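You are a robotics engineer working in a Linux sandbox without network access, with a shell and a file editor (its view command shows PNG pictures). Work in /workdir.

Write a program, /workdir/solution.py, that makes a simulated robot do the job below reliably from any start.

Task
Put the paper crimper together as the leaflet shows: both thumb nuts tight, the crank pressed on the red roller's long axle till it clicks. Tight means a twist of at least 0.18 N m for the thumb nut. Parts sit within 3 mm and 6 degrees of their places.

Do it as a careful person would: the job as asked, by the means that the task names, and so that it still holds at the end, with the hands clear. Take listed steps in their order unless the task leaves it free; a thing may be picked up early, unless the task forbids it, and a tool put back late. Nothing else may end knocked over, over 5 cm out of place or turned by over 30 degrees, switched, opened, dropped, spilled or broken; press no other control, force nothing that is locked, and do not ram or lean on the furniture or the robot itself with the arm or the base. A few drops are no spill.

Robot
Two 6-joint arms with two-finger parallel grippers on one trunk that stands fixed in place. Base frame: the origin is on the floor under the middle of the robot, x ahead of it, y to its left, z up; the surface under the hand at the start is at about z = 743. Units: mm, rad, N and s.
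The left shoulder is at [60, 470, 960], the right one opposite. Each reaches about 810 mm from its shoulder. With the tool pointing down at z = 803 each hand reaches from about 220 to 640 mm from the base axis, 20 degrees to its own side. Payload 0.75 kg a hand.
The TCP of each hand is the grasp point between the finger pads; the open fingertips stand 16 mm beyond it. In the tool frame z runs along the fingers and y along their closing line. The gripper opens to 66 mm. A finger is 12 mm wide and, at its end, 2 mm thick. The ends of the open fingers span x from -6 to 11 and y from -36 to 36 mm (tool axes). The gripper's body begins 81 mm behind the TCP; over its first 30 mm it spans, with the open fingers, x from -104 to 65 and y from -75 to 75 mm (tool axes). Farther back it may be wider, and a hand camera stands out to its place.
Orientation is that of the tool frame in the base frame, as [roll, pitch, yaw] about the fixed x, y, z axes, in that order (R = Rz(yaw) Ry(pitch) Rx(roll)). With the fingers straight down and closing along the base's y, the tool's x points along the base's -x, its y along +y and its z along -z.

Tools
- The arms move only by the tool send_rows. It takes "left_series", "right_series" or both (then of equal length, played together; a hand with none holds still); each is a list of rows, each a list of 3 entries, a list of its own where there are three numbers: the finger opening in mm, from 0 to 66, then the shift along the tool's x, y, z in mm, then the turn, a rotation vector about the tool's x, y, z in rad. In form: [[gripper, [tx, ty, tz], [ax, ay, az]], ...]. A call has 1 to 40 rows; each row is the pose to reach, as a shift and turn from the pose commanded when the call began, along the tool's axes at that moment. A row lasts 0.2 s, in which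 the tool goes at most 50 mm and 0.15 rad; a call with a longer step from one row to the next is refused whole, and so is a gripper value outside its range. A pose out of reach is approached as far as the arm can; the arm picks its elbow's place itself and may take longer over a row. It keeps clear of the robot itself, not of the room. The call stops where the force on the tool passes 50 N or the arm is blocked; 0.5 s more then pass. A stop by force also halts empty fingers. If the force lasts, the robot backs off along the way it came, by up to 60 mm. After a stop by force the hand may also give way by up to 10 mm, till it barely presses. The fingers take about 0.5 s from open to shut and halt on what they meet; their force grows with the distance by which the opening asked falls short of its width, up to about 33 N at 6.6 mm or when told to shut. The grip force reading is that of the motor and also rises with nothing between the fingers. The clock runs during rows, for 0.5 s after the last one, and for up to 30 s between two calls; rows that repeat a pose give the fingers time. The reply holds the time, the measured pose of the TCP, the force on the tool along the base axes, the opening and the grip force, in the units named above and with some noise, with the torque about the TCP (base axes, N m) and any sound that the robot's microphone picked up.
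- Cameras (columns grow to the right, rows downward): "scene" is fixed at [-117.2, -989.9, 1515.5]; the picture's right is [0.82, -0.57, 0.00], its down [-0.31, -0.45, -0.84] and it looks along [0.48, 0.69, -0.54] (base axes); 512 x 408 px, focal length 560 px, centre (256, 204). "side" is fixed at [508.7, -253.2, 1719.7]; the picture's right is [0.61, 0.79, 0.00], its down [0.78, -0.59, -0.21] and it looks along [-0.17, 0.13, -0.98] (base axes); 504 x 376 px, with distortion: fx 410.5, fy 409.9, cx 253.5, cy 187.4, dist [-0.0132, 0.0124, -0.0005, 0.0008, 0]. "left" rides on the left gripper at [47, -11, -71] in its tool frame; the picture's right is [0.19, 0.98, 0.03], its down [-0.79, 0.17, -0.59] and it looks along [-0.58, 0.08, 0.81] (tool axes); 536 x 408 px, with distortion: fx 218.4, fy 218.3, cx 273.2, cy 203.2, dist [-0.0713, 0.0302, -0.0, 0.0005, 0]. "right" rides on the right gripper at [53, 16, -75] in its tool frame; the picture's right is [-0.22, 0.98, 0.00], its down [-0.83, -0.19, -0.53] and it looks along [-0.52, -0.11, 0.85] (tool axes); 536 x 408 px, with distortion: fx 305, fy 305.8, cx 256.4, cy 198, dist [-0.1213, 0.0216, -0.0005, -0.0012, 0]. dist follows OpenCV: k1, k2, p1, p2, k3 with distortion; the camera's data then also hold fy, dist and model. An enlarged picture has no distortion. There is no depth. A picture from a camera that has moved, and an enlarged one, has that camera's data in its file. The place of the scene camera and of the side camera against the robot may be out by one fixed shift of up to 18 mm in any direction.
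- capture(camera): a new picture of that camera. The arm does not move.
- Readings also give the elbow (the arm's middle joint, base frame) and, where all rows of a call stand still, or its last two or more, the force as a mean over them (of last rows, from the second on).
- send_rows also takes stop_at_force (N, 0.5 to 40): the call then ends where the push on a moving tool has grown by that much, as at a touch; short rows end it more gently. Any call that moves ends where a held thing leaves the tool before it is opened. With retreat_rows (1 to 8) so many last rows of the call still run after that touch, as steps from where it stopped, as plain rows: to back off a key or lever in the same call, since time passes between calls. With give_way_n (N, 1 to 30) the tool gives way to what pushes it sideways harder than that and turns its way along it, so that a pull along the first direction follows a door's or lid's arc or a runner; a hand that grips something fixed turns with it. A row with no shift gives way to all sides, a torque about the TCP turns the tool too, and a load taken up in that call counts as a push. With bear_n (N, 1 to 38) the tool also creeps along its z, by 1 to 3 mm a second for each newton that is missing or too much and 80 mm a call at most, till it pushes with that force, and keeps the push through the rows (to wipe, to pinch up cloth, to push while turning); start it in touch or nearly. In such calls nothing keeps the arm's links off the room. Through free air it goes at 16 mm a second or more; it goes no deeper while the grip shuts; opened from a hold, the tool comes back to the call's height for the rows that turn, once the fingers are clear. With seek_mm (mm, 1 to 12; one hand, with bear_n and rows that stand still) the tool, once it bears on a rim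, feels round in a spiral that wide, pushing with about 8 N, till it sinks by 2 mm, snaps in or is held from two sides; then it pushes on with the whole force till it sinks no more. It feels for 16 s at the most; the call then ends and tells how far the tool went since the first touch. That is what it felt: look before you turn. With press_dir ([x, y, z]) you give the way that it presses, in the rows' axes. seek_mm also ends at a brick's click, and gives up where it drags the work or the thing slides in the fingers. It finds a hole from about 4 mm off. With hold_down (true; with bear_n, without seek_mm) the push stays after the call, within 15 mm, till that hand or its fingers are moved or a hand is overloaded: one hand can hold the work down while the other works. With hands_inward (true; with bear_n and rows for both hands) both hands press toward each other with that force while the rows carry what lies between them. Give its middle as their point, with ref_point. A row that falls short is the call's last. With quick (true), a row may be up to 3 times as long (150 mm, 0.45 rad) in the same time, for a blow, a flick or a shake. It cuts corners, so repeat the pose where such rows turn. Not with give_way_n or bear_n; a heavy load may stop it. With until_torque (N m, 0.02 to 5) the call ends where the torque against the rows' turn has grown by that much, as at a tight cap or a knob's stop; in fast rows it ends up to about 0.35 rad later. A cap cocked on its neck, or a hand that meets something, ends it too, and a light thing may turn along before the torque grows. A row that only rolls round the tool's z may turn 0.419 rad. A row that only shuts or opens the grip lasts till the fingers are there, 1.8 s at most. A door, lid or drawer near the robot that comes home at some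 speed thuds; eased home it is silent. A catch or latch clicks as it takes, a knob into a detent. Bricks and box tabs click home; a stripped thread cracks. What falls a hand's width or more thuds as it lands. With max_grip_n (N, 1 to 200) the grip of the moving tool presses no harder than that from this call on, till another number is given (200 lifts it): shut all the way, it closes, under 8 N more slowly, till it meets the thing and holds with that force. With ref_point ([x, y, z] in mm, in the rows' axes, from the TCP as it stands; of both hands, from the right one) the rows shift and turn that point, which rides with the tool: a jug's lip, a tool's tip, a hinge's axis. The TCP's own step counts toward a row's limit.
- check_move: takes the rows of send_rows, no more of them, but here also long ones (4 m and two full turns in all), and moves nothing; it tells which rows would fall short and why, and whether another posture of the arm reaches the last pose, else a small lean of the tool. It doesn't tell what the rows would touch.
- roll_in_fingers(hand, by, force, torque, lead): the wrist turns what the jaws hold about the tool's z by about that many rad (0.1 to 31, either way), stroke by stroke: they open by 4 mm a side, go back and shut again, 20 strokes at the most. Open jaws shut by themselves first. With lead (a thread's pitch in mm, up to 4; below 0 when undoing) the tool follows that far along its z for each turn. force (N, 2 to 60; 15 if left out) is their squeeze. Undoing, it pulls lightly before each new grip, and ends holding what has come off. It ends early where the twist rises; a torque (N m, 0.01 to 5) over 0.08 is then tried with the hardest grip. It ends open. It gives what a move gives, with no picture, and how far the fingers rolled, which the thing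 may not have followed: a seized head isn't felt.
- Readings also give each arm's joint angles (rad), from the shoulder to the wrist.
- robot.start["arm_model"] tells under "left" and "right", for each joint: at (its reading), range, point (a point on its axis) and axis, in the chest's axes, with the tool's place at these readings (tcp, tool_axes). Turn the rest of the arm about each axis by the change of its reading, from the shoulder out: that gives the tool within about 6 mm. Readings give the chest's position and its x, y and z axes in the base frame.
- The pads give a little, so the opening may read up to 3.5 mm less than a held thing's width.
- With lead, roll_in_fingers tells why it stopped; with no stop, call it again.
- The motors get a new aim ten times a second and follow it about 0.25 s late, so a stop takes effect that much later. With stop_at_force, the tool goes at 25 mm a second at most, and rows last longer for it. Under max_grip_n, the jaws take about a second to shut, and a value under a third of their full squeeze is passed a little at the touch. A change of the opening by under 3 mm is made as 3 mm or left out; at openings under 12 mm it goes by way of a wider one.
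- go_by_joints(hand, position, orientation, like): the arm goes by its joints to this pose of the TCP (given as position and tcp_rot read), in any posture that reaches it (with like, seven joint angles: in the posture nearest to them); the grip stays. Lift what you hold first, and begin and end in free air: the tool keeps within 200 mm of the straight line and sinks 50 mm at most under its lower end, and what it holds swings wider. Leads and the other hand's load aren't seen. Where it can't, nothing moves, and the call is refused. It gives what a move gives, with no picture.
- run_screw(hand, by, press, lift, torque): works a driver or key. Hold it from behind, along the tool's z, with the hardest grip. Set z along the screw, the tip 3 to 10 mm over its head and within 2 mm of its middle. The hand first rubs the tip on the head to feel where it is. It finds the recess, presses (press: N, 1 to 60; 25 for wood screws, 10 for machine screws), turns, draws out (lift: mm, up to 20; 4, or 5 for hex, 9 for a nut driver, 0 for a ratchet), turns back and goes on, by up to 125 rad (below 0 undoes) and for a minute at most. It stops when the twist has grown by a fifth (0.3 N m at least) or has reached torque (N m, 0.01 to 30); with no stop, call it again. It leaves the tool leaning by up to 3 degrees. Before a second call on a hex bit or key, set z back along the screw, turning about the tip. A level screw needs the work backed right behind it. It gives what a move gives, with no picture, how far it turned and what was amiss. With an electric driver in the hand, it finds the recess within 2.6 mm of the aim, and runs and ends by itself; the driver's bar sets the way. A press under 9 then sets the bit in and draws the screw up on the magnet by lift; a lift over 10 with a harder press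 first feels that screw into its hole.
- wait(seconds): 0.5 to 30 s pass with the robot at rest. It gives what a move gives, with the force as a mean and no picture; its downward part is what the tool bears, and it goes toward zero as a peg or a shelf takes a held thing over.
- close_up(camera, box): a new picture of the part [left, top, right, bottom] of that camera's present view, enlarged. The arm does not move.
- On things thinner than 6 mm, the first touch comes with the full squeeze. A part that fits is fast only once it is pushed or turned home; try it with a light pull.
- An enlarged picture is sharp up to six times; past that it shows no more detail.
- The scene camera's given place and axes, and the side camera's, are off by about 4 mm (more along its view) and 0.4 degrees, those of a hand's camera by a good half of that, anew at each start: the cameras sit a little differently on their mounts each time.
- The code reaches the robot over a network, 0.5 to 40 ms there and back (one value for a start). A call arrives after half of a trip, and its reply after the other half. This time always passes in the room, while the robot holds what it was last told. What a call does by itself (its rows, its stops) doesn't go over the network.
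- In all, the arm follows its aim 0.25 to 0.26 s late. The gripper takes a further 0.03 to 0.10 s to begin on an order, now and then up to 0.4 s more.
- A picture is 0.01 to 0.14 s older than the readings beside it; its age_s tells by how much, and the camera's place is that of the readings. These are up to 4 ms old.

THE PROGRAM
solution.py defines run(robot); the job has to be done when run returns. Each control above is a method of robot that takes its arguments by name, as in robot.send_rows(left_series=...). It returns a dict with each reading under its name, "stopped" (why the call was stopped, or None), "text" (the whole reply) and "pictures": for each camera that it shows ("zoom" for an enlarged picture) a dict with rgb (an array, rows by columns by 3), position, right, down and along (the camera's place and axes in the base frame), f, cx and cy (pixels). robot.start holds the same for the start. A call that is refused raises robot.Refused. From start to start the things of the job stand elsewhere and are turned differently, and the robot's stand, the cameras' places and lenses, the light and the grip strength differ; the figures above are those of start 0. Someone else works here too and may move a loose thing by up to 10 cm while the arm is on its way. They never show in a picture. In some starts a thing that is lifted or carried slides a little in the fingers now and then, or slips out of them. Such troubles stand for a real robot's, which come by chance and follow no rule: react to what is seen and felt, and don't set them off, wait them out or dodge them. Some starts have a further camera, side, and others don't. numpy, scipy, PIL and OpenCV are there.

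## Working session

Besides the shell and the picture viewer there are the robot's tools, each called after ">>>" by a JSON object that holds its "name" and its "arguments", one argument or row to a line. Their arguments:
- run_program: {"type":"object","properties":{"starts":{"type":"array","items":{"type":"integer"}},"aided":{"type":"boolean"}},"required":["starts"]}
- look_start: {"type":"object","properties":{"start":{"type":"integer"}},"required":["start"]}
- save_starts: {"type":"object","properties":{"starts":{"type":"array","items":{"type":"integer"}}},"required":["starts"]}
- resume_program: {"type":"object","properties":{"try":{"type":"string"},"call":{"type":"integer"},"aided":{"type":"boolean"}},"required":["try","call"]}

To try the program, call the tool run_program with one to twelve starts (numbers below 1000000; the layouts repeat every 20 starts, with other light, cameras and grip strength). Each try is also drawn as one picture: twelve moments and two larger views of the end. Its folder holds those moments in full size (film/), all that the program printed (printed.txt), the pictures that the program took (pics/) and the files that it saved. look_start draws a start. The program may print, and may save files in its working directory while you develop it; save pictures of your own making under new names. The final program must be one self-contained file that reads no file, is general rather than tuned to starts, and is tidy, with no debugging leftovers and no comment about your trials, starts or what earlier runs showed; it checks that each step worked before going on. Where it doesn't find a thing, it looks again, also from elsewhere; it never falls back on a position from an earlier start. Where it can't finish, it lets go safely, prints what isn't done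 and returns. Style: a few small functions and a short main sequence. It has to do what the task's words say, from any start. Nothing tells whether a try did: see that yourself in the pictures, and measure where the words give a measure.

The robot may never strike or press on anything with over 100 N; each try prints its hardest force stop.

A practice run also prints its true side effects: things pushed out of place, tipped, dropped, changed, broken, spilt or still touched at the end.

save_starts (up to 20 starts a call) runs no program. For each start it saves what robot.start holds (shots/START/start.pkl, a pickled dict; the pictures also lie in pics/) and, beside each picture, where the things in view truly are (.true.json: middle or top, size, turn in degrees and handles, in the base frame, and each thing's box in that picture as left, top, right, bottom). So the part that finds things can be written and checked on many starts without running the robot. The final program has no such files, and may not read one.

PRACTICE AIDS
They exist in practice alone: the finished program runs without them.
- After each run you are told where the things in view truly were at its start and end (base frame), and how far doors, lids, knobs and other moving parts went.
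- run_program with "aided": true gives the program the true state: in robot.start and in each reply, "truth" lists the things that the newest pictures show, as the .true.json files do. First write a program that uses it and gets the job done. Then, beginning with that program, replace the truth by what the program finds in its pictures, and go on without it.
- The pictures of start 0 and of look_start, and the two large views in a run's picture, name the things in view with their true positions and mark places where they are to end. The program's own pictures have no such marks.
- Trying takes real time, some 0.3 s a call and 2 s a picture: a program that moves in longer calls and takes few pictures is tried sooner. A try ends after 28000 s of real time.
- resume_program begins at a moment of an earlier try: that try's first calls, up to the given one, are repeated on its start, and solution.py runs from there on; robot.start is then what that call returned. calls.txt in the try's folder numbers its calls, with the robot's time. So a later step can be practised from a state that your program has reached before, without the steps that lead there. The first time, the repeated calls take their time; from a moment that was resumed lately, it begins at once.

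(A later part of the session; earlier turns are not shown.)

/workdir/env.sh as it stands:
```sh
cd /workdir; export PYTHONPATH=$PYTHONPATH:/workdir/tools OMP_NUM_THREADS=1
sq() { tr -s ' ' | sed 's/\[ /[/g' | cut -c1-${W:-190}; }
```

```bash
. /workdir/env.sh; cat src/g_bench.py src/h_moving.py
```

```text
# ------------------------------------------------------------------------------------------------------- bench


class Bench:
    """All that is known about the work place."""

    def __init__(self, robot):
        self.robot, self.belief, self.sounds = robot, Belief(), []
        self.arms = [Arm(robot, name, self.belief, self.sounds) for name in ("left", "right")]
        self.size, self.board = self.belief.add((0.025,)), Board(self.belief)
        kinds = {"frame": FRAME, "red roller": RED_ROLLER, "yellow roller": YELLOW_ROLLER, "bridge": BRIDGE, "crank": CRANK,
                 "first block": BLOCK, "second block": BLOCK, "first nut": NUT, "second nut": NUT}
        self.parts = [Part(self.belief, self.board, *item) for item in kinds.items()]
        self.frame, self.red, self.yellow, self.bridge, self.crank = self.parts[:5]
        self.blocks, self.nuts = self.parts[5:7], self.parts[7:]

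    def other(self, arm):
        return self.arms[arm is self.arms[0]]

    def held_by(self, arm):
        return [part for part in self.parts if part.bearer is arm]

    def arm_for(self, point):
        """The nearest arm with an empty hand."""
        return min(self.arms, key=lambda arm: (len(self.held_by(arm)), norm(point - arm.shoulder)))

    def scale(self):
        return 0.96 + self.belief.x[self.size][0]

    def sized(self, pose):
        return pose @ np.diag([self.scale()] * 3 + [1])

    def seen_from(self, arm, pose):
        """A pose in the camera's axes, measured in the kit's own millimetres."""
        T = inv(arm.camera()) @ pose
        return placed(T, T[:3, 3] / self.scale())

    def bodies(self, *but):
        parts = [(part.shape, self.sized(part.pose())) for part in self.parts if part.found and part not in but]
        return parts + [body for arm in self.arms if arm not in but for body in arm.bodies(arm.pose(), arm.width)]

    def cover(self, arm, *but):
        """A test of which points, as seen_from gives them, lie behind something."""
        camera, bodies = self.sized(arm.camera()), self.bodies(*but)
        return lambda points: behind(bodies, camera[:3, 3], carry(camera, points))

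    def free_room(self, part, overhang=0):
        """How far each cell of the grid is from the board's edge and from anything on it but this part."""
        def footprint(other):
            return cv2.convexHull(np.int32(cells(carry(self.sized(other.pose()), other.shape.corners)).round()))
        free = np.uint8(self.board.bare | (self.board.inside < 12))
        if part.bearer is self.board:
            cv2.polylines(cv2.fillConvexPoly(free, footprint(part), 1), [footprint(part)], True, 1, 7)
        for other in self.parts:
            if other.found and other.bearer is self.board and other is not part:
                cv2.fillConvexPoly(free, footprint(other), 0)
        return CELL * ndimage.distance_transform_edt(free & (self.board.inside > -overhang))

    def take_in(self, relative, found, expected, spread, trust=1.0):
        """Learns from a fit of the pose relative() that began with this expectation."""
        values, axes = np.linalg.eigh(found.information)
        weights = axes.T[values > 1e-4] * np.sqrt(values[values > 1e-4, None])
        pull = np.linalg.pinv(weights.T) @ np.linalg.solve(spread, gap(expected, found.pose))
        self.belief.learn(lambda: trust ** 0.5 * (weights @ gap(found.pose, relative()) - pull))

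    def calibrate(self, arm):
        """Learns from the fingertips how the camera sits on its hand; tells whether they showed well enough."""
        def relative():
            return inv(arm.eye())
        tips = Shape(finger_solids(arm.width, (FINGERTIP, (-24, (-16.2, 15.9), (4.0, 19.8)))), 1.0)
        expected, spread = relative(), self.belief.spread(relative)
        view = arm.zoom(carry(expected, box(BLACK, (-15, 20), (-45, 45), (-12, 22))[1]))
        found = fit(view, tips, expected, expected, spread, lambda points: carry(arm.eye(), points)[:, 2] < -18, 10)
        if found.met > 0.6:
            found.information = inv(inv(found.information) + doubt(0.2, 0.006))
            self.take_in(relative, found, expected, spread)
        return found.met > 0.6

    def track(self, arm, part):
        """Measures a part near where it is believed to be. Tells whether it is there, or None if that doesn't show."""
        def relative():
            return self.seen_from(arm, part.pose())
        expected, tight, hidden = relative(), self.belief.spread(relative), self.cover(arm, part)
        slack = level_doubt(part.pose(), 4, 1, 0.1, 0.01) if part.bearer is self.board else doubt(3, 0.08)
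        blur, px = np.sqrt(np.trace(tight[:3, :3]) / 3), 1 / norm(expected[:3, 3])
        corners = carry(expected, part.shape.corners)
        view = arm.zoom(np.vstack([corners + (2 * blur + 10) * side for side in (X, -X, Y, -Y)]))
        px *= view.f
        starts = [(expected, 0.6 * blur + 0.4), (expected, 0.6 * blur + 1.6)]
        starts += [(T, 1.5) for T in slide(view, part.shape, part.kind.paint, [expected], hidden, (2.5 * blur + 8) * px)]
        fits = [fit(view, part.shape, T, expected, tight + slack, hidden, width * px) for T, width in starts]
        found = fits[np.argmax([found.met - 0.04 * k for k, found in enumerate(fits)])]
        if found.met < 0.48 or found.shown < 0.08:
            return False if fits[0].shown > 0.15 else None
        if part.kind.spin is not None:
            found.information[3 + part.kind.spin] = found.information[:, 3 + part.kind.spin] = 0
        off, information = gap(expected, found.pose), part.kind.trust * found.information
        if off @ np.linalg.solve(np.eye(6) + information @ tight, information @ off) > 25:
            part.loosen(slack + np.outer(off, off))
        self.take_in(relative, found, expected, tight + slack, part.kind.trust)
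        return True

    def examine(self, arm, part, point):
        """The best fit of a part that lies in any way with its heart near the point."""
        kind, camera, hidden = part.kind, arm.camera(), self.cover(arm, part)
        middle = self.seen_from(arm, shift(point))[:3, 3]
        span = norm(part.shape.corners - kind.heart, axis=1).max()
        view = arm.zoom(middle + (1.2 * span + 15) * np.array([X, -X, Y, -Y]))
        px, fits = view.f / middle[2], [(0, SimpleNamespace(met=0))]
        for k, face in enumerate(kind.faces[:4]):
            lying = [shift(point) @ turn(yaw * Z) @ face_up(face) for yaw in kind.yaws]
            poses = [self.seen_from(arm, T) @ shift(-np.array(kind.heart)) for T in lying]
            for T in slide(view, part.shape, kind.paint, poses, hidden, px * max(0.5 * span, 10))[:len(poses) // 4 + 1]:
                found = fit(view, part.shape, T, T, level_doubt(camera @ T, 15, 10, 0.3, 0.03), hidden, 0.05 * span * px + 1)
                fits.append((found.met - 0.02 * min(k, 1), found))
        return max(fits, key=lambda item: item[0])[1]

    def adopt(self, arm, part, found):
        """Takes a part to lie as that fit shows it. The bridge may lie on rests, and anything beside the board lies lower."""
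        pose = self.resting(part, arm.camera() @ placed(found.pose, found.pose[:3, 3] * self.scale()))
        flat = part is self.frame or part is not self.bridge and lookup(self.board.inside, pose[:3, 3]) > 15
        part.assume(self.board, pose, level_doubt(pose, 50, 0.3 if flat else 6, 0.5, 0.003 if flat else 0.04))
        self.take_in(lambda: self.seen_from(arm, part.pose()), found, found.pose, np.eye(6), 0.2 * part.kind.trust)

    def resting(self, part, pose):
        """The nearest pose in which the part lies flat on the board."""
        face = max(part.kind.faces, key=lambda face: pose[2, :3] @ face)
        pose = placed(swing(pose[:3, :3] @ face, Z) @ pose, pose[:3, 3])
        pose[2, 3] = self.board.pose()[2, 3] - self.scale() * (part.shape.corners @ face).min()
        return pose

    def lay(self, part):
        """Takes a part to have been let go on the board."""
        pose = self.resting(part, part.pose())
        part.assume(self.board, pose, level_doubt(pose, 3, 0.3, 0.06, 0.003))
# ------------------------------------------------------------------------------------------- moving and looking


def room(arm, tool, width, scene, load=()):
    """The room round an arm at that tool pose, and round its load (shapes with their poses against the tool)."""
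    bodies = arm.bodies(tool, width) + [(shape, tool @ pose) for shape, pose in load]
    return min(clearance(body, scene) for body in bodies)


def route(bench, arm, goal):
    """Joint angles by which the arm gets to goal, raised as far as it takes to pass clear of everything."""
    held = bench.held_by(arm)
    load = [(part.shape, inv(arm.pose()) @ bench.sized(part.pose())) for part in held]
    scene = bench.bodies(arm, *held) + bench.board.walls() + [(TABLE, bench.board.pose())]
    width, best = max(arm.width, arm.opening), (-np.inf, None)
    for rises in sorted(itertools.product((0, 0.1, 0.22, 0.4), repeat=2), key=sum):
        stops = [q + rise * np.array([0, -1, 0, 0, 0.7, 0]) for q, rise in zip((arm.q, goal), rises)]
        stops = [np.minimum(q, (9, 9, 9, 9, max(end[4], 1.6), 9)) for q, end in zip(stops, (arm.q, goal))]
        path = [q for a, b in zip([arm.q] + stops, stops + [goal]) for q in arm.rows_between(a, b, 0.5)]
        tools, least = [arm.pose(q) for q in [arm.q] + path], FAR
        for tool in tools:
            from_ends = min(norm(gap(tool, end) * (1, 1, 1, 100, 100, 100)) for end in (tools[0], tools[-1]))
            least = min(least, room(arm, tool, width, scene, load) + max(0, 12 - 0.3 * from_ends))
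            if least <= best[0] + 1:
                break
        else:
            best = least, [q for q, rise in zip(stops, rises) if rise] + [goal]
        if best[0] > 17:
            break
    return best[1]


def travel(bench, arm, pose, alone=True):
    """Takes the hand through free air to a pose, its haven for the work that follows; as a rule with the other arm parked."""
    if alone:
        park(bench, bench.other(arm))
    arm.haven = None
    arm.move(*route(bench, arm, arm.angles(pose)), pace=0.7 if bench.held_by(arm) else 1)
    arm.haven = pose


def park(bench, arm):
    if norm(arm.q - arm.home) > 0.1:
        arm.haven = None
        arm.move(*route(bench, arm, arm.home))
        arm.go_home()


def viewpoints(arm, target, distance):
    """Lines of sight to a target, as poses, and for each the tool poses that look along it past the fingertips."""
    eye = arm.mount[:3, 3]
    lens = inv(placed(swing(Z, unit(np.array([-28, -eye[1], 100]))), eye))
    sights = np.array([shift(target) @ turn(side * Z) @ turn((np.pi - slant) * Y) @ shift(-(distance + more) * Z)
                       for more in (0, 70, 160, 300) for slant in (0.1, 0.35, 0.6, 0.85, 1.1) for side in around(12)])
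    return sights, sights[:, None] @ np.array(turned(np.eye(4), Z, 12)) @ lens


def gaze(bench, arm, points, distance, slant, *but):
    """Brings a camera to where it sees the points well, about at that slant, in another way than it looked lately."""
    sights, tools = viewpoints(arm, points.mean(0), distance)
    things = bench.bodies(*bench.arms, *but)
    costs = 5 * np.array([behind(things, eye, points).mean() for eye in sights[:, :3, 3]])
    costs += 4 * (np.arccos(-sights[:, 2, 2]) - slant) ** 2 + norm(sights[:, :3, 3] - points.mean(0), axis=1) / 120
    costs = costs[:, None] + 0.4 * arm.strain(tools)
    for earlier in arm.gazes[-4:]:
        near = np.exp(-(norm(tools[..., :3, 3] - earlier[:3, 3], axis=-1) / (0.5 * distance)) ** 2)
        costs += near * (1.2 + 0.8 * tools[..., :3, 0] @ earlier[:3, 0])
    floor = bench.board.pose() @ shift((15 if bench.frame.found else 150) * Z)
    scene = bench.bodies(*bench.arms) + bench.board.walls() + [(TABLE, floor)]
    arm.gazes.append(cheapest(tools, costs, lambda tool: room(arm, tool, OPEN, scene) >= FAR, "place to look from"))
    arm.opening = OPEN
    travel(bench, arm, arm.gazes[-1])


def cheapest(options, costs, suits, what):
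    for k in zip(*np.unravel_index(np.argsort(costs, None), costs.shape)):
        if np.isfinite(costs[k]) and suits(options[k]):
            return options[k]
    raise Mishap(f"there is no {what}")


def look_at(bench, part, arm=None):
    """Looks at a part from a new side; tells whether it is about where it is believed to be."""
    arm = arm or bench.arm_for(part.pose()[:3, 3])
    points = carry(bench.sized(part.pose()), part.shape.dots[::8])
    gaze(bench, arm, points, 150 + 0.8 * part.shape.radius, 0.5 if part is bench.frame else 0.85, part)
    return bench.track(arm, part)


def scan(bench, arm, parts, keen=False):
    """Takes in a camera's whole view: the bare board, and those of the parts that are missing and show from above."""
    view = arm.zoom(np.array([[-9, -9, 1], [9, 9, 1]]))
    points = carry(bench.board.pose(), GRID + 6 * Z)
    seen = carry(inv(bench.sized(arm.camera())), points)
    above = View({"rgb": sample(view.rgb, view.pixels(seen)) - 15, "f": 1, "cx": 0, "cy": 0})

    def visible():
        found = view.holds(view.pixels(seen)) & (unit(arm.camera()[:3, 3] - points)[..., 2] > 0.72)
        found[found] = ~bench.cover(arm)(seen[found])
        return found
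    bench.board.note(above, visible())
    tried = set()
    for part in [part for part in parts if not part.found]:
        allowed = ndimage.binary_erosion(visible(), iterations=2) & (bench.board.inside > (-150 if keen else -50))
        for cell in spots(above, part.kind.paint, part.kind.patch / CELL, allowed, 3) if allowed.any() else ():
            if not part.found and (part.kind, cell) not in tried:
                tried.add((part.kind, cell))
                found = bench.examine(arm, part, points[cell])
                if found.met > (0.5 if keen else 0.56) and found.shown > (0.45 if keen else 0.7):
                    bench.adopt(arm, part, found)


def search(bench, parts, first=(), least_views=0):
    """Looks over the board, beginning at the first points, until these parts are found."""
    lookouts = [(x, side * y) for side in (1, -1) for x, y in ((330, 330), (500, 300), (500, 80), (330, 80))]
    for k, point in enumerate([*first, *lookouts * 3]):
        if k >= least_views and all(part.found for part in parts):
            return
        target = carry(bench.board.pose(), np.r_[point[:2], 0])
        arm = bench.arm_for(target)
        gaze(bench, arm, target + 40 * np.array([X, -X, Y, -Y]), 340, 0.2)
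        scan(bench, arm, parts, keen=k >= len(first) + len(lookouts))
    raise Mishap("not found: " + ", ".join(part.name for part in parts if not part.found))


def survey(bench):
    """Finds all parts, and learns each arm's errors by looking at the frame from several sides."""
    for arm in bench.arms:
        park(bench, arm)
    calibrated = {arm: bench.calibrate(arm) for arm in bench.arms}
    search(bench, [bench.frame], [(420, -60), (420, -280), (420, 60)])
    for arm in sorted(bench.arms, key=lambda arm: norm(arm.shoulder - bench.frame.pose()[:3, 3])):
        for _ in range(3):
            look_at(bench, bench.frame, arm)
            calibrated[arm] = calibrated[arm] or bench.calibrate(arm)
    bench.board.bare[:] = False
    search(bench, bench.parts, least_views=8)
```

```bash
. /workdir/env.sh; cat src/i_planning.py
```

```text
# ---------------------------------------------------------------------------------------------------- planning

JAW_ROOM, SEAT_ROOM, HOVER = 14.0, 6.0, 45.0
REGRASP = 6.0
YAW_STEPS, STRIDE = 24, 5
HOLD_DOWN = np.array([-35, 0, BRIDGE_TOP, 1])


def grasps(bench, part):
    """Tool poses against the part, with the widths that they grip and their tolls."""
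    kind, found = part.kind, []
    for (point, axis, width, toll), angle, flip in itertools.product(kind.holds, around(36), around(2)):
        tool = shift(bench.scale() * np.array(point)) @ swing(Y, axis) @ turn(angle * Y) @ turn(flip * Z)
        if min(tool[:3, 2] @ face for face in kind.faces) < -0.6:
            found.append((tool @ shift(-2.5, 0, kind.depth - FINGERTIP[0]), bench.scale() * width, toll))
    return [np.array(column) for column in zip(*found)]


def free_seats(bench, part):
    """The part's seats in the frame. Twins have theirs on opposite sides, and either may take either."""
    twins = [other for other in bench.parts if other.kind is part.kind and other is not part]
    taken = [twin.offset[0, 3] for twin in twins if twin.bearer is bench.frame]
    seats = [side @ placed(seat, bench.scale() * seat[:3, 3]) for side in turned(np.eye(4), Z, 1 + len(twins)) for seat in part.kind.seats]
    return np.array([seat for seat in seats if all(x * seat[0, 3] < 0 for x in taken)])


def free_places(bench, part):
    """Poses in which the part can be set down on the board, within easy reach of either arm or of both."""
    anchors = [(300, y, 0) for y in (-110, 0, 110)] + [(x, side * y, 0) for x, y in ((320, 330), (470, 220)) for side in (-1, 1)]
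    free, found = np.minimum(bench.free_room(part), bench.board.inside - 12), []
    points = GRID[::STRIDE, ::STRIDE][free[::STRIDE, ::STRIDE] > 25]
    expect(len(points), "there is no room on the board")
    for yaw, face in itertools.product(around(12), part.kind.faces):
        pose = turn(yaw * Z) @ face_up(face)
        rooms = lookup(free, points[:, None] + carry(pose, part.shape.dots[::10])).min(1)
        costs = norm(points[:, None] - anchors, axis=2) + 50 * np.maximum(25 - rooms, 0)[:, None]
        found += [bench.resting(part, placed(pose, point)) for point in points[np.unique(costs.argmin(0))]]
    return np.array(found)


def effort(arm, tools, lifts):
    """How awkward it is to work at these tool poses, coming in against lifts. The arm pushes poorly round its waist."""
    hover = tools.copy()
    hover[..., :3, 3] += lifts
    sideways = (unit(np.cross(Z, tools[..., :3, 3] - arm.shoulder)) * unit(lifts)).sum(-1)
    return 0.6 * arm.strain(tools) + 0.2 * (arm.strain(hover) + arm.strain(tools @ shift(-HOVER * Z))) + (sideways / 0.25) ** 2


def footing(bench, part, poses, tools, widths):
    """The cost of where the open fingertips come down: not into the board, and rather not on anything unknown."""
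    corners = np.array([[(x, side * (width + JAW_ROOM) / 2, FINGERTIP[0], 1) for x in FINGERTIP[1] for side in (-1, 1)] for width in widths])
    tips = (corners @ np.swapaxes(poses[:, None] @ tools, -1, -2))[..., :3]
    board = bench.board.pose()[2, 3]
    lowest = min(board, carry(bench.sized(part.pose()), part.shape.corners)[:, 2].min())
    unknown = (lookup(bench.free_room(part), tips) < 4) & (tips[..., 2] < board + 10)
    height = (tips[..., 2] - np.where(lookup(bench.board.inside, tips) > 0, board, lowest)).min(-1)
    return np.where(height < -1.5, np.inf, np.maximum(1.5 - height, 0) ** 2 + 1.5 * unknown.any(-1))


def crowding(arm, tool, width, lift, scene):
    """The cost of the room that is left round a hand which comes in against lift and leaves backward."""
    least = FAR
    for there in [shift(d * unit(lift)) @ tool for d in (0, 10, 5, 20, 40)] + [tool @ shift(-d * Z) for d in (10, 25, HOVER)]:
        least = min(least, room(arm, there, width, scene))
        if least < 0:
            return np.inf
    return (max(0, 8 - least) / 4) ** 2


def easiest_chain(costs, count):
    """The links (pose, grip) by which a part gets from the first pose to a seat; the poses from count on are seats."""
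    value = np.where(np.arange(len(costs)) < count, np.inf, 0)
    for _ in range(5):
        holding = (costs + value[:, None]).min(0)
        value[1:count] = (costs[1:count] + holding).min(1) + REGRASP
    expect(np.isfinite(costs[0] + holding).any(), "no hand can take the part to its seat")
    links, at = [], 0
    while at < count:
        grip = (costs[at] + holding).argmin()
        links += [(at, grip), ((costs[:, grip] + value).argmin(), grip)]
        at = links[-1][0]
    return links


def plan(bench, part):
    """The first move on the part's easiest way to its seat: straight there, or to a place where it can be gripped anew."""
    tools, widths, tolls = grasps(bench, part)
    rests, seats, frame = np.array([part.pose(), *free_places(bench, part)]), free_seats(bench, part), bench.frame.pose()
    poses, count = np.vstack([rests, frame @ seats]), len(rests)
    lifts = np.array([HOVER * Z] * count + [frame[:3, :3] @ part.kind.way * (part.kind.entry + HOVER)] * len(seats))
    extras = tolls + np.vstack([footing(bench, part, rests, tools, widths), [np.where(tolls < ROUGH, 0, np.inf)] * len(seats)])
    costs = np.hstack([effort(arm, poses[:, None] @ tools, lifts[:, None]) + extras for arm in bench.arms])
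    scene, checked = bench.bodies(part, *bench.arms) + bench.board.walls(), np.zeros(costs.shape, bool)
    hands = np.tile((poses[:, None] @ tools @ (7, 31, 53, 1))[..., :3], (1, 2, 1))
    while True:
        links = easiest_chain(costs, count)
        for at, grip in [link for link in links if not checked[link]][:1]:
            (side, k), alike = divmod(grip, len(tools)), abs(hands - hands[at, grip]).max(-1) < 0.01
            width = widths[k] + JAW_ROOM * (at < count if at else part.bearer is bench.board)
            costs[alike] += crowding(bench.arms[side], poses[at] @ tools[k], width, lifts[at], scene)
            checked |= alike
            break
        else:
            goal, (side, k) = links[1][0], divmod(links[1][1], len(tools))
            return SimpleNamespace(arm=bench.arms[side], grasp=tools[k], width=widths[k], rough=tolls[k] >= ROUGH,
                                   place=poses[goal], seat=seats[goal - count] if goal >= count else None)


def fitting_cost(bench, frames, part):
    """How awkward it is to fit a part, for each of these poses of the frame."""
    kind, costs = part.kind, []
    seat = bench.scale() * kind.seats[0][:3, 3] * ((-1, -1, 1) if part in (bench.blocks[1], bench.nuts[1]) else 1)
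    leaning = [shift(seat) @ swing(Z, np.array([x, y, 1])) @ turn(np.pi * Y) @ shift(-10 * Z) for x, y in itertools.product(*kind.leans)]
    tools = frames[:, None] @ np.array([tool for T in leaning for tool in turned(T, Z, 2)])
    for arm in bench.arms:
        cost = effort(arm, tools, (frames[:, None, :3, :3] @ kind.way) * (kind.entry + HOVER)).min(1)
        if kind not in (BLOCK, NUT) and norm((part.pose()[:3, 3] - arm.shoulder)[:2]) > 600:
            cost += REGRASP * (arm is not bench.arm_for(part.pose()[:3, 3]))
        if kind is CRANK:
            cost += (np.maximum(norm((frames @ HOLD_DOWN)[:, :2] - bench.other(arm).shoulder[:2], axis=1) - 600, 0) / 40) ** 2
        costs.append(cost)
    return np.minimum(*costs)


def frame_tolls(bench):
    """The toll on passing through each pose (row, column, yaw) of a coarse grid, by how near the frame comes to things."""
    free, tolls = np.uint8(np.minimum(bench.free_room(bench.frame, overhang=25), 255)), []
    offsets = CELL * np.moveaxis(np.mgrid[-40:41, -40:41, 0:1], 0, -1)[:, :, 0] / bench.scale()
    for yaw in around(YAW_STEPS // 2, np.pi):
        foot = np.uint8((abs(carry(turn(-yaw * Z), offsets)) <= FRAME.shape.corners.max(0)).all(-1))
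        rooms = cv2.erode(free, foot)[::STRIDE, ::STRIDE].astype(float)
        tolls.append((np.maximum(18 - rooms, 0) / 18) ** 2 + 6 * (rooms == 0))
    return np.stack(tolls * 2, -1)


def frame_path(bench, parts):
    """Poses by which to slide the frame to where the first of these parts can be fitted, and the others if may be."""
    def costs(frames):
        return sum(np.minimum(fitting_cost(bench, frames, part), 50 if part is parts[0] else 12) for part in parts)

    def pose(cell):
        return bench.board.pose() @ shift(GRID[STRIDE * cell[0], STRIDE * cell[1]]) @ turn(around(YAW_STEPS)[cell[2]] * Z)
    now, tolls = bench.frame.pose(), frame_tolls(bench)
    ends = np.full(tolls.shape, 1000.0)
    firm = tolls < 0.5
    ends[firm] = costs(np.reshape([pose(cell) for cell in np.argwhere(firm)], (-1, 4, 4))) + 10 * tolls[firm]
    steps = np.moveaxis(np.mgrid[-1:2, -1:2, -1:2], 0, -1)
    lengths, value = norm(steps * (0.08, 0.08, 0.15), axis=-1), ends
    for _ in range(50):
        value = np.minimum(ends, tolls + ndimage.grey_erosion(value, structure=-lengths, mode="wrap") + 0.01)
    cell = np.r_[cells(now[:3, 3])[::-1] / STRIDE, heading(now[:3, 0]) / around(YAW_STEPS)[1]]
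    cell, path = tuple(cell.round().astype(int) % value.shape), []
    while value[cell] < ends[cell]:
        neighbours = (cell + steps.reshape(-1, 3)) % value.shape
        cell = tuple(neighbours[(value[tuple(neighbours.T)] + lengths.ravel()).argmin()])
        path.append(pose(cell))
    return path if ends[cell] + 4 < costs(now[None])[0] else []
```

```bash
. /workdir/env.sh; cat src/j_skills.py src/z_main.py
```

```text
# ------------------------------------------------------------------------------------------------------ skills


def watch(bench, arm, *parts):
    """Measures parts afresh from where the hand is."""
    for part in parts:
        expect(bench.track(arm, part) is not False, f"the {part.name} isn't where it was")


def locate(bench, part):
    """Makes sure of where a part is, and of which side it lies on."""
    if not (part.found and any(look_at(bench, part) for _ in range(2))):
        part.found = False
        search(bench, [part], [part.pose()[:3, 3]] * 2)
        look_at(bench, part)
    for _ in range(3 if len(part.kind.faces) > 1 and part.bearer is bench.board else 0):
        arm = max(bench.arms, key=lambda arm: norm(arm.q - arm.home))
        found = bench.examine(arm, part, carry(bench.sized(part.pose()), np.array(part.kind.heart)))
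        if found.met > 0.5:
            bench.adopt(arm, part, found)
        if look_at(bench, part, arm):
            break


def tool_for(arm, part, goal):
    return goal @ inv(part.pose()) @ arm.pose()


def seize(bench, part, move):
    """Grips a part; the fingers centre and square it."""
    arm = move.arm
    arm.opening = min(move.width + 2 * JAW_ROOM, OPEN)
    travel(bench, arm, part.pose() @ move.grasp @ shift(-1.3 * HOVER * Z))
    watch(bench, arm, part)
    arm.opening = move.width + (JAW_ROOM if part.bearer is bench.board else SEAT_ROOM)
    for back in (30, 14, 5, 0):
        tool = part.pose() @ move.grasp
        floor = min(bench.board.pose()[2, 3], carry(bench.sized(part.pose()), part.shape.corners)[:, 2].min())
        sunk = max(0, floor + 2 - carry(tool, arm.hand(arm.opening).corners)[:, 2].min())
        arm.glide(shift(sunk * Z) @ tool @ shift(-back * Z), 0.25)
        if back == 30:
            watch(bench, arm, part)
    arm.grip(0)
    expect(abs(arm.width + 1 - move.width) < (9 if move.rough else 4), f"the fingers missed the {part.name}")
    part.pass_to(arm, axial_doubt(move.grasp[:3, 1], 0.7, 3, 0.015, 0.08))
    if not move.rough:
        bench.belief.learn(lambda: gap(part.pose() @ move.grasp, arm.pose())[1::2] / (0.3, 0.015, 0.01))


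def release(arm, by):
    """Opens the fingers by so much and draws them back."""
    arm.grip(min(arm.width + by + 1, OPEN))
    arm.glide(arm.pose() @ shift(-15 * Z), 0.2, free=False)
    arm.glide(arm.pose() @ shift(-HOVER * Z), 0.4, free=False)
    arm.haven = None


def set_down(bench, arm, part, place):
    travel(bench, arm, tool_for(arm, part, shift(HOVER * Z) @ place))
    bench.track(arm, part)
    for height in (12, 3, -1):
        arm.glide(tool_for(arm, part, shift(height * Z) @ place), free=height > 5)
    bench.lay(part)
    release(arm, JAW_ROOM)


def slide_frame(bench, path):
    """Draws the frame along as much of the path as one grip allows; it is too heavy to lift."""
    frame, (tools, widths, _) = bench.frame, grasps(bench, bench.frame)
    poses, scene = np.array([frame.pose(), *path]), bench.bodies(frame, *bench.arms) + bench.board.walls()
    efforts = np.array([effort(arm, poses[:, None] @ tools, HOVER * Z) for arm in bench.arms])
    able = np.cumprod(efforts < 8, axis=1)
    costs = np.where(able[:, 1], np.where(able, efforts, 0).max(1) - able.sum(1), np.inf)
    side, k = cheapest(np.moveaxis(np.indices(costs.shape), 0, -1), costs,
                       lambda at: room(bench.arms[at[0]], poses[0] @ tools[at[1]], widths[0] + 4, scene) > 0, "grip on the frame")
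    arm, last = bench.arms[side], able[side, :, k].sum() - 1
    seize(bench, frame, SimpleNamespace(arm=arm, grasp=tools[k], width=widths[k], rough=False))
    arm.haven, unloaded = None, (arm.lead, arm.friction)
    for pose in [*poses[1:last + 1], poses[last]]:
        arm.glide(tool_for(arm, frame, pose), 0.4)
        if norm(gap(frame.pose(), pose)[:3]) > 45:
            break
    arm.lead, arm.friction = unloaded
    arm.press(0 * Z)
    bench.lay(frame)
    release(arm, JAW_ROOM)


def arrange(bench, parts):
    """Slides the frame to where the hands can fit these parts, if it doesn't stand so."""
    for _ in range(4):
        path = frame_path(bench, parts)
        if not path:
            break
        slide_frame(bench, path)
        locate(bench, bench.frame)


def insert(bench, arm, part, seat):
    """Lines the held part up with its seat and feeds it in; where it catches, the hand feels for the way."""
    frame, way, entry = bench.frame, np.array(part.kind.way), bench.scale() * part.kind.entry

    def tool_at(height):
        return tool_for(arm, part, frame.pose() @ shift(height * way) @ seat)

    def short():
        return way @ (inv(frame.pose()) @ part.pose() - seat)[:3, 3]
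    travel(bench, arm, tool_at(entry + HOVER))
    watch(bench, arm, part, frame)
    if part is bench.crank:
        hold_down(bench, bench.other(arm), tool_at(-10))
    for height in (entry + 26, entry + 14):
        arm.glide(tool_at(height), 0.15)
    watch(bench, arm, frame, part)
    seeks, enough = 0, {CRANK: entry - 4, NUT: 3.5}.get(part.kind, 2.5)
    while height > enough - 7:
        height = max(min(height, short()) - (4.5 if height > entry - 8 else 10), enough - 7)
        arm.glide(tool_at(height), 0.1, free=height > entry + 2)
        if short() > height + 7:
            if part is bench.crank:
                break
            expect(seeks < 3, f"the {part.name} doesn't go in")
            seek(arm, -frame.pose()[:3, :3] @ way, 8)
            seeks, height = seeks + 1, short()


def seek(arm, direction, force):
    arm.send([arm.aim] * 2, bear_n=force, seek_mm=4, press_dir=(direction @ arm.pose()[:3, :3]).tolist())


def hold_down(bench, arm, other_tool):
    """Presses the closed fingertips on the bridge, clear of where the other hand is to go."""
    top = (bench.sized(bench.frame.pose()) @ HOLD_DOWN)[:3]
    tools = np.array([tool @ shift(-FINGERTIP[0] * Z) for x, y in itertools.product(np.linspace(-0.9, 0.9, 7), repeat=2)
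                      for tool in turned(shift(top) @ swing(Z, np.array([x, y, 1])) @ turn(np.pi * Y), Z, 8)])
    apart = norm((tools @ shift(-130 * Z) - other_tool @ shift(-130 * Z))[:, :3, 3], axis=1)
    scene = bench.other(arm).bodies(other_tool, OPEN) + bench.board.walls()
    tool = cheapest(tools, effort(arm, tools, HOVER * Z) + (np.maximum(230 - apart, 0) / 30) ** 2,
                    lambda tool: room(arm, tool, 0, scene) >= FAR, "way to hold the frame")
    against = inv(bench.frame.pose()) @ tool
    arm.opening = 0
    travel(bench, arm, shift(HOVER * Z) @ tool, alone=False)
    bench.track(arm, bench.frame)
    for height in (10, -2):
        arm.glide(shift(height * Z) @ bench.frame.pose() @ against, free=height > 0)
    arm.send([arm.aim] * 8, bear_n=28, hold_down=True, press_dir=(-arm.pose()[2, :3]).tolist())
    bench.frame.loosen(level_doubt(bench.frame.pose(), 2, 0, 0.02, 0))


def press_on(bench, arm):
    """Pushes the crank along the axle, ever harder, till it clicks."""
    for force in (12, 18, 25, 32):
        bench.sounds.clear()
        seek(arm, -bench.frame.pose()[:3, 0], force)
        if bench.sounds:
            break
    bench.frame.loosen(level_doubt(bench.frame.pose(), 4, 0, 0.04, 0))
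    expect(bench.sounds[-1:] == ["snap"], "the crank hasn't clicked")


def sits(bench, part, seat):
    """Tells by looking whether a part is in its seat."""
    for pose in (bench.frame.pose() @ seat, part.pose()):
        part.assume(bench.frame, pose, doubt(2, 0.04))
        for _ in range(2):
            if look_at(bench, part):
                bench.track(bench.arm_for(pose[:3, 3]), bench.frame)
                if norm(gap(bench.frame.pose() @ seat, part.pose()) / (4, 4, 4, 0.1, 0.1, 0.1)) < 1:
                    part.assume(bench.frame, bench.frame.pose() @ seat, doubt(0.4, 0.005))
                    return True
    return False


def install(bench, part):
    """Brings a part to its seat, setting it down to grip it anew where that is needed."""
    for _ in range(5):
        locate(bench, part)
        move = plan(bench, part)
        lift = HOVER * Z if part.bearer is bench.board else bench.frame.pose()[:3, :3] @ part.kind.way * (part.kind.entry + 20)
        seize(bench, part, move)
        move.arm.glide(shift(lift) @ move.arm.pose(), 0.4)
        if move.seat is not None:
            break
        set_down(bench, move.arm, part, move.place)
    expect(move.seat is not None, f"the {part.name} can't be turned the right way")
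    insert(bench, move.arm, part, move.seat)
    if part is bench.crank:
        press_on(bench, move.arm)
    part.pass_to(bench.frame, doubt(2, 0.04))
    release(move.arm, SEAT_ROOM)
    park(bench, move.arm)
    if part is bench.crank:
        withdraw(bench, bench.other(move.arm))
    expect(sits(bench, part, move.seat) and bench.sounds[-1:] != ["pop"], f"the {part.name} isn't in its seat")


def wring(arm):
    """Turns on in small steps, bearing down so that the frame stays; tells whether the nut is tight."""
    arm.press(-12 * Z)
    twists = [0, 0]
    while arm.aim[5] < 2.85 and np.mean(twists[-2:]) < 0.34 and len(twists) < (24 if max(twists) > 0.12 else 10):
        arm.roll(0.06)
        twists.append(arm.moment[2])
    arm.press(0 * Z)
    return np.mean(twists[-2:]) > 0.25


def tighten(bench, nut):
    """Runs a nut down its stud, stroke by stroke, and tightens it."""
    def tool_at(height):
        tool = shift(nut.pose()[:3, 3] + (12 + height) * Z) @ turn(np.pi * Y)
        return tool @ turn((-stroke - arm.angles(tool)[5]) * Z)
    arm, stroke = bench.arm_for(nut.pose()[:3, 3]), 2.4
    stroke = stroke if np.isfinite(arm.strain(tool_at(HOVER))) else 2.0
    arm.opening = 26 + JAW_ROOM
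    travel(bench, arm, tool_at(HOVER))
    watch(bench, arm, bench.frame, nut)
    for height in (20, 8, 3, 0):
        arm.glide(tool_at(height))
    for _ in range(14):
        arm.grip(0)
        expect(abs(arm.width - 25 * bench.scale()) < 4, f"the fingers missed the {nut.name}")
        tight = arm.roll(2 * stroke, 0.15, until_torque=0.1) and wring(arm)
        arm.grip(26 + JAW_ROOM)
        bench.frame.loosen(level_doubt(bench.frame.pose(), 1, 0, 0.05 if tight else 0.01, 0))
        nut.loosen(level_doubt(nut.pose(), 0, 1, 0, 0))
        if tight:
            break
        arm.roll(-stroke - arm.aim[5])
        watch(bench, arm, nut)
        if norm(gap(arm.pose(), tool_at(0))[:3]) > 1.2:
            arm.glide(tool_at(0))
    release(arm, 0)
    park(bench, arm)
    seat = placed(nut.offset, np.r_[nut.offset[:2, 3], bench.scale() * (BRIDGE_TOP + 7)])
    expect(tight and sits(bench, nut, seat), f"the {nut.name} isn't tight on the bridge")


def withdraw(bench, arm):
    """Takes a hand out of its work and home; it keeps only a loose part that it still holds."""
    for part in bench.held_by(arm):
        arm.grip(0)
        if part is bench.frame or arm.width < 4:
            bench.lay(part)
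            part.found = part is bench.frame
    if not bench.held_by(arm):
        arm.grip(min(arm.width + SEAT_ROOM, OPEN) if arm.width > 4 else 0)
    if arm.haven is not None:
        arm.glide(arm.haven, 0.4, free=False)
    park(bench, arm)


def recover(bench):
    """Frees both hands after a mishap, and sets down what they hold."""
    for arm in sorted(bench.arms, key=lambda arm: not bench.held_by(arm)):
        withdraw(bench, arm)
    locate(bench, bench.frame)
    for arm in bench.arms:
        for part in bench.held_by(arm):
            places, scene = free_places(bench, part), bench.bodies(part, *bench.arms) + bench.board.walls()
            grasp = tool_for(arm, part, np.eye(4))
            costs = effort(arm, places @ grasp, HOVER * Z) + np.minimum(footing(bench, part, places, grasp[None], [arm.width])[:, 0], 9)
            set_down(bench, arm, part, cheapest(places, costs, lambda T: room(arm, T @ grasp, OPEN, scene) > 3, "place to set it down"))


def persist(bench, step, *arguments, tries=6):
    """Does a step, beginning it anew after a mishap."""
    for left in range(tries)[::-1]:
        try:
            if left < tries - 1:
                recover(bench)
            return step(bench, *arguments)
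        except (Mishap, bench.robot.Refused) as trouble:
            print(f"Trouble: {trouble}")
            expect(left, trouble)
def run(robot):
    bench = Bench(robot)
    to_do = [bench.red, bench.yellow, *bench.blocks, bench.bridge, *bench.nuts, bench.crank]
    try:
        persist(bench, survey, tries=2)
        while to_do:
            persist(bench, arrange, to_do)
            persist(bench, install, to_do[0])
            if to_do[0].kind is NUT:
                persist(bench, tighten, to_do[0])
            to_do.pop(0)
    except Mishap:
        print("Not fitted: " + ", ".join(part.name for part in to_do))
        with suppress(Mishap, robot.Refused):
            recover(bench)
    for arm in bench.arms:
        with suppress(Mishap, robot.Refused):
            park(bench, arm)
```

```bash
. /workdir/env.sh; cat tools/dev.py tools/build.py tools/ed.py tools/ev tools/lg tools/show.py tools/off.py exp/few.py; ls runs | tail -8
```

```text
# ---- development logging
import pickle as _pk, time as _tm, traceback as _tb, builtins as _bi
np.set_printoptions(precision=1, suppress=True, linewidth=200, legacy='1.25')
_LOG=[]; _FITS=[]; _TXT=open('log.txt','w'); _G={}; DEG=np.array([1,1,1,57.3,57.3,57.3])
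def say(*a):
    _bi.print(f'[{len(_LOG)}]',*a,file=_TXT,flush=True)
def print(*a): say('PRINT',*a); _bi.print(*a)
class _Logged:
    def __init__(s,robot): s.r=robot; s.start=robot.start; s.Refused=robot.Refused
    def __getattr__(s,n):
        def f(**k):
            r=getattr(s.r,n)(**k)
            e={a:b for a,b in r.items() if a!='pictures'}
            e['pictures']={c:{a:b for a,b in p.items() if a!='rgb'} for c,p in r.get('pictures',{}).items()}
            _LOG.append(dict(call=n,args=k,reply=e,cpu=_tm.process_time()))
            for p in r.get('pictures',{}).values(): p['call']=len(_LOG)
            if r.get('truth'): _G['truth']=r['truth']
            _G['last']=r
            extra=[l for l in r['text'].split('\n') if not l.startswith(('time_s','left_','right_','chest','left joints','right joints','truth','stops so far'))]
            if n not in('close_up','capture') and extra: say('TEXT','|'.join(extra).replace('; the commanded pose is now the measured one','*')[:300])
            return r
        return f
def _around(owner,name):
    def deco(g):
        f=owner[name] if isinstance(owner,dict) else getattr(owner,name)
        h=lambda *a,**k: g(f,*a,**k)
        owner.__setitem__(name,h) if isinstance(owner,dict) else setattr(owner,name,h)
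    return deco if (name in owner if isinstance(owner,dict) else hasattr(owner,name)) else (lambda g:None)
@_around(View,'__init__')
def _(f,s,p): f(s,p); s.call=p.get('call')
@_around(globals(),'fit')
def _(f0,view,shape,start,expected,spread,hidden,width):
    f=f0(view,shape,start,expected,spread,hidden,width)
    b=_G.get('bench'); name=next((p.name for p in b.parts if p.shape is shape),'other') if b else '?'
    f.rec=dict(call=view.call,name=name,start=start,expected=expected,spread=spread,pose=f.pose,met=f.met,shown=f.shown,width=width,bodies=getattr(hidden,'bodies',[]),used=False,cam=getattr(hidden,'cam',None))
    _FITS.append(f.rec); _G['fit']=f
    return f
@_around(Bench,'cover')
def _(f,s,arm,*but):
    h=f(s,arm,*but); h.cam=cam=s.sized(arm.camera())
    h.bodies=[(p.name,inv(s.sized(p.pose()))@cam) for p in s.parts if p.found and p not in but]+[(round(a.width),inv(a.pose())@cam) for a in s.arms if a not in but]
    return h
@_around(Bench,'__init__')
def _(f,s,robot): _G['bench']=s; f(s,robot); s.left,s.right=s.arms
@_around(Bench,'take_in')
def _(f,s,relative,found,expected,spread,trust=1):
    found.rec['used']=True; off=gap(relative(),found.pose); tight=s.belief.spread(relative); I=trust*found.information
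    chi=off@np.linalg.solve(np.eye(6)+I@tight,I@off); found.rec['chi']=chi
    f(s,relative,found,expected,spread,trust)
    say(f" saw {found.rec['name'].replace('first ','')} met {found.met:.2f} shown {found.shown:.2f} chi {chi:.0f} off",off*DEG)
@_around(Bench,'track')
def _(f,s,arm,part,*a,**k):
    n=len(_FITS); ok=f(s,arm,part,*a,**k)
    if not ok: say(f" MISSED {ok} {part.name} by {arm.name}",[f"{r['met']:.2f}/{r['shown']:.2f}" for r in _FITS[n:]])
    return ok
@_around(Bench,'examine')
def _(f,s,arm,part,point,*a):
    r=f(s,arm,part,point,*a); _G.setdefault('exams',[]).append(dict(name=part.name,point=point,rec=getattr(r,'rec',None)))
    say(' examine',part.name,point.round(),f"{r.met:.2f} {getattr(r,'shown',0):.2f}"); return r
@_around(Arm,'send')
def _(f,s,aims,**k):
    a0,q0=s.aim.copy(),s.q.copy()
    try: return f(s,aims,**k)
    finally:
        b=_G['bench']; _LOG[-1]['move']=dict(arm=s.name,a0=a0,q0=q0,aims=np.array(aims),q=s.q.copy(),tool=s.pose(),lead=s.lead,parts={p.name:(p.pose(),getattr(p.bearer,'name','board')) for p in b.parts if p.found})
def truth(word,near=None):
    c=[t for t in _G.get('truth',[]) if word in t['name']]
    return min(c,key=lambda t:0 if near is None else norm(np.array(t['centre'])-near)) if c else None
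def snap(tag,**k):
    b=_G['bench']; own=[b.board]+b.arms+b.parts
    S=dict(call=len(_LOG)+_G.get('call0',0),start=_G['start0'],x=b.belief.x.copy(),P=b.belief.P.copy(),k=k,sounds=list(b.sounds),
        arms=[{n:getattr(a,n) for n in('q','aim','lead','friction','haven','opening','width','gazes')} for a in b.arms],
        parts=[(own.index(p.bearer),p.offset,p.found) for p in b.parts],
        board={n:(v.astype(np.float32) if v.size>99 and v.dtype==float else v) for n,v in vars(b.board).items() if isinstance(v,np.ndarray)})
    import zlib; open(f'snap_{tag}.pkl','wb').write(zlib.compress(_pk.dumps(S))); say('SNAP',tag,S['call'])
def restore(robot,data=None):
    import base64,zlib
    S=_pk.loads(zlib.decompress(data or base64.b64decode(_SNAP))); robot.start=_G['start0']=S['start']; _G['call0']=S['call']
    b=Bench(robot); own=[b.board]+b.arms+b.parts; b.belief.x,b.belief.P=S['x'],S['P']; b.sounds+=S['sounds']
    for a,v in zip(b.arms,S['arms']): vars(a).update(v)
    for p,(k,o,f) in zip(b.parts,S['parts']): p.bearer,p.offset,p.found=own[k],o,f
    vars(b.board).update(S['board']); return b,S['k']
def _wrap(main):
    def run(robot):
        _G['truth']=robot.start.get('truth',[]); _G['start0']={**robot.start,'pictures':{c:{**p,'rgb':np.zeros(p['rgb'].shape[:2]+(1,),np.uint8)} for c,p in robot.start.get('pictures',{}).items()}}
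        try: main(_Logged(robot))
        except Exception: say(_tb.format_exc()); _bi.print('EXC',_tb.format_exc()[-90:])
        finally:
            say('cpu',_tm.process_time())
            st={a:b for a,b in robot.start.items() if a!='pictures'}; st['pictures']={c:{a:b for a,b in p.items() if a!='rgb'} for c,p in robot.start['pictures'].items()}
            _pk.dump(dict(start=st,log=_LOG,fits=_FITS,extra=_G.get('extra'),exams=_G.get('exams')),open('log.pkl','wb'))
    return run
def _miss(arm,T):
    A=arm.pose(); return np.r_[A[:3,3]-T[:3,3],turn_vector(A@inv(T))]*DEG
@_around(globals(),'persist')
def _(f,b,step,*a,**k):
    tag=step.__name__+''.join('_'+(p[0] if isinstance(p,list) else p).name.replace(' ','') for p in a)
    if a and (step.__name__!='arrange' or len(a[0]) in(1,8)): snap(tag)
    return f(b,step,*a,**{**k,**({'tries':_G['tries']} if 'tries' in _G else {})})
@_around(globals(),'plan')
def _(f,b,p):
    m=f(b,p); say('PLAN',p.name,m.arm.name,p.pose()[:3,3],'up',p.pose()[2,:3],'w',round(m.width,1),'rough'*int(m.rough),'lean',-57*(p.pose()@m.grasp)[:2,2],-57*((m.place if m.seat is None else m.seat)@m.grasp)[:2,2],'seat' if m.seat is not None else 'place',m.place[:2,3].round()); return m
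@_around(globals(),'slide_frame')
def _(f,b,path):
    d=lambda T:(T[:2,3].round(),round(np.degrees(heading(T[:3,0]))))
    say('SLIDE',*d(b.frame.pose()),'to',*d(path[-1]),len(path)); f(b,path); say('SLID',*d(b.frame.pose()))
@_around(Arm,'glide')
def _(f,s,T,*a,**k):
    f(s,T,*a,**k); say('  glide',_miss(s,T),np.round(s.force))
@_around(Arm,'grip')
def _(f,s,o): f(s,o); o or say('  grip',s.width)
@_around(Arm,'roll')
def _(f,s,a,*r,**k):
    o=f(s,a,*r,**k); a<0 or say('  roll',round(s.q[5],2),s.moment[2]); return o
@_around(globals(),'sits')
def _(f,b,p,seat):
    A=Part.assume; L=[]
    def spy(s,*a): L.append(gap(b.frame.pose()@seat,p.pose())*DEG); A(s,*a)
    Part.assume=spy
    try: ok=f(b,p,seat)
    finally: Part.assume=A
    say('SITS',p.name,ok,'let go at',L[0],'seen',L[-1] if ok else gap(b.frame.pose()@seat,p.pose())*DEG); return ok
import sys,glob
src='\n\n'.join(open(f).read() for f in sorted(glob.glob('/workdir/src/[a-z]_*.py')))
if len(sys.argv)>1:
    src+=open('/workdir/tools/dev.py').read()
    for f in sys.argv[1:]:
        if f.endswith('.pkl'):
            import base64,zlib; src+='\n_SNAP=%r\n'%base64.b64encode(open(f,'rb').read())
        elif f!='dev': src+='\n'+open(f).read()
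    src+='\nrun=_wrap(run)\n'
compile(src,'solution.py','exec')
open('/workdir/solution.py','w').write(src)
print(len(src.split('\n')),'lines')
import glob
def sub(a,b,p=None):
    hits=[f for f in ([p] if p else glob.glob('/workdir/src/*.py')) if a in open(f).read()]
    assert len(hits)==1 and open(hits[0]).read().count(a)==1,(len(hits),a)
    s=open(hits[0]).read(); open(hits[0],'w').write(s.replace(a,b))
def redef(head,new):
    """replace the def/class that begins with head (with its indentation) by new"""
    hits=[f for f in glob.glob('/workdir/src/*.py') if '\n'+head in open(f).read()]; assert len(hits)==1,(head,hits)
    L=open(hits[0]).read().split('\n'); I=[k for k,l in enumerate(L) if l.startswith(head)]; assert len(I)==1,head
    i=I[0]; ind=len(head)-len(head.lstrip()); j=i+1
    while j<len(L) and (not L[j].strip() or len(L[j])-len(L[j].lstrip())>ind): j+=1
    if new:
        while not L[j-1].strip(): j-=1
    open(hits[0],'w').write('\n'.join(L[:i]+(new.strip('\n').split('\n') if new else [])+L[j:]))
#!/bin/bash
# main events of a run
W=${W:-175} /workdir/tools/lg "$@" | grep -E "PLAN|SLID|SITS.*False|PRINT|MISSED False|Error|TEXT" | grep -v "torque grew" | sed 's/up \[-\?0. -\?0. 1.\] //; s/-0\. /0 /g; s/\. / /g; s/\.\]/]/g; s/ w [0-9.]* / /; s/the \(left\|right\) tool went since the first touch//; s/stopped in row//'
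#!/bin/bash
# lg RUN START [from] [to]
cat /workdir/runs/$(printf %03d $1)_*start$2/log.txt | tr -s ' ' | sed 's/\[ /[/g; s/ \]/]/g; s/\(\.[0-9][0-9]\)[0-9]\+/\1/g' | awk -F'[][]' -v a=${3:-0} -v b=${4:-99999} '/^\[[0-9]+\]/{n=$2} n>=a&&n<=b' | cut -c1-${W:-170}
import sys; sys.path+=['/workdir/tools']
from lib import *
SH={'frame':FRAME,'red':RED_ROLLER,'yellow':YELLOW_ROLLER,'block':BLOCK,'bridge':BRIDGE,'nut':NUT,'crank':CRANK}
def shape_of(n): return next((v.shape for k,v in SH.items() if k in n),None)
if __name__=='__main__':
    ims=[];lab=[];cols=3;sc=1;raw=False
    raw='raw' in sys.argv
    for a in sys.argv[1:]:
        if a=='raw': continue
        if a[0]=='c': cols=int(a[1:]); sc=min(1,3/cols); continue
        r,s,cs=a.split(':'); D=load(f'/workdir/runs/{int(r):03d}_start{s}')
        for c in map(int,cs.split(',')):
            F=[f for f in D['fits'] if f['call']==c and shape_of(f['name'])]; it=[]
            if F and not raw:
                f=max(F,key=lambda f:f['met']+f['used']); it=[(shape_of(f['name']),f['pose']),(shape_of(f['name']),f['expected'])][:1 if f['used'] else 2]
            ims.append(draw(View(picture(D,c)),it)); lab.append(f"{s}:{c} "+(f"{f['met']:.2f}" if it else ''))
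    sheet(ims,min(cols,len(ims)),'/workdir/view/a.png',sc,lab)
from lib import *
import zlib
def bench_from(path):
    S=pickle.loads(zlib.decompress(open(path,'rb').read())); robot=SimpleNamespace(start=S['start'])
    b=Bench(robot); own=[b.board]+b.arms+b.parts; b.belief.x,b.belief.P=S['x'],S['P']
    for a,v in zip(b.arms,S['arms']): vars(a).update(v)
    for p,(k,o,f,*r) in zip(b.parts,S['parts']): p.bearer,p.offset,p.found=own[k],o,f
    vars(b.board).update(S['board']); b.left,b.right=b.arms; return b
def board_picture(b,extra=()):
    im=np.zeros(GRID.shape[:2]+(3,),np.uint8); im[b.board.inside>0]=(60,60,60); im[b.board.bare]=(160,90,120)
    for col,bodies in (((0,255,0),b.bodies(*b.arms)),((0,200,255),extra)):
        for shape,pose in bodies: cv2.polylines(im,[cv2.convexHull(np.int32(cells(carry(pose,shape.corners)).round()))],True,col)
    return np.ascontiguousarray(im[30:250,60:540][::-1,::-1])
_G['tries']=3
014_start47
015_start47
016_start47
017_start65
018_start87
019_start100
019_start109
019_start87
```

```bash
. /workdir/env.sh; tools/ev 019 100 | head -70
```

```text
/workdir/tools/lg: line 3: printf: 019: invalid octal number
cat: '/workdir/runs/001_*start100/log.txt': No such file or directory
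```

```bash
. /workdir/env.sh; tools/ev 19 100 | head -40; tools/lg 19 100 | grep -n "yellow" | head -5
```

```text
[56] SLIDE [384 -378] 108 to [338 -100] 90 22
[91] SLID [339 -100] 90
[97] PLAN red roller left [387.1 92.2 768.6] lean [-1.2 -9.8] [9.9 41.7] seat [339 -100]
[138] PLAN yellow roller left [473.4 79.6 768.9] lean [-13.9 13.8] [19.5 11.1] seat [341 -105]
[160] TEXT : [-0.1, 0.8, -5.6]| 2 (left hand): it sank and bears again, or is held from two sides*
[162] TEXT : [0.7, -0.7, -6.2]| 2 (left hand): it sank and bears again, or is held from two sides*
[164] TEXT : [0.3, -0.5, -8.1]| 2 (left hand): it sank and bears again, or is held from two sides*
[165] PRINT Trouble: the yellow roller doesn't go in
[172] PRINT Trouble: there is no place to set it down
[179] PRINT Trouble: there is no place to set it down
[179] PRINT Not fitted: yellow roller, first block, second block, bridge, first nut, second nut, crank
15:[35] examine yellow roller [502. 50. 759.] 0.73 1.00
16:[35] saw yellow roller met 0.73 shown 1.00 chi 1 off [0. -0. 6.8 0.5 -3.9 0.]
102:[134] SNAP install_yellowroller 134
103:[138] saw yellow roller met 0.71 shown 1.00 chi 11 off [-0.5 3.2 1.4 0.1 -0.4 0.3]
104:[138] PLAN yellow roller left [473.4 79.6 768.9] up [-0. -0. 1.] w 28.9 lean [-13.9 13.8] [19.5 11.1] seat [341. -105.]
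```

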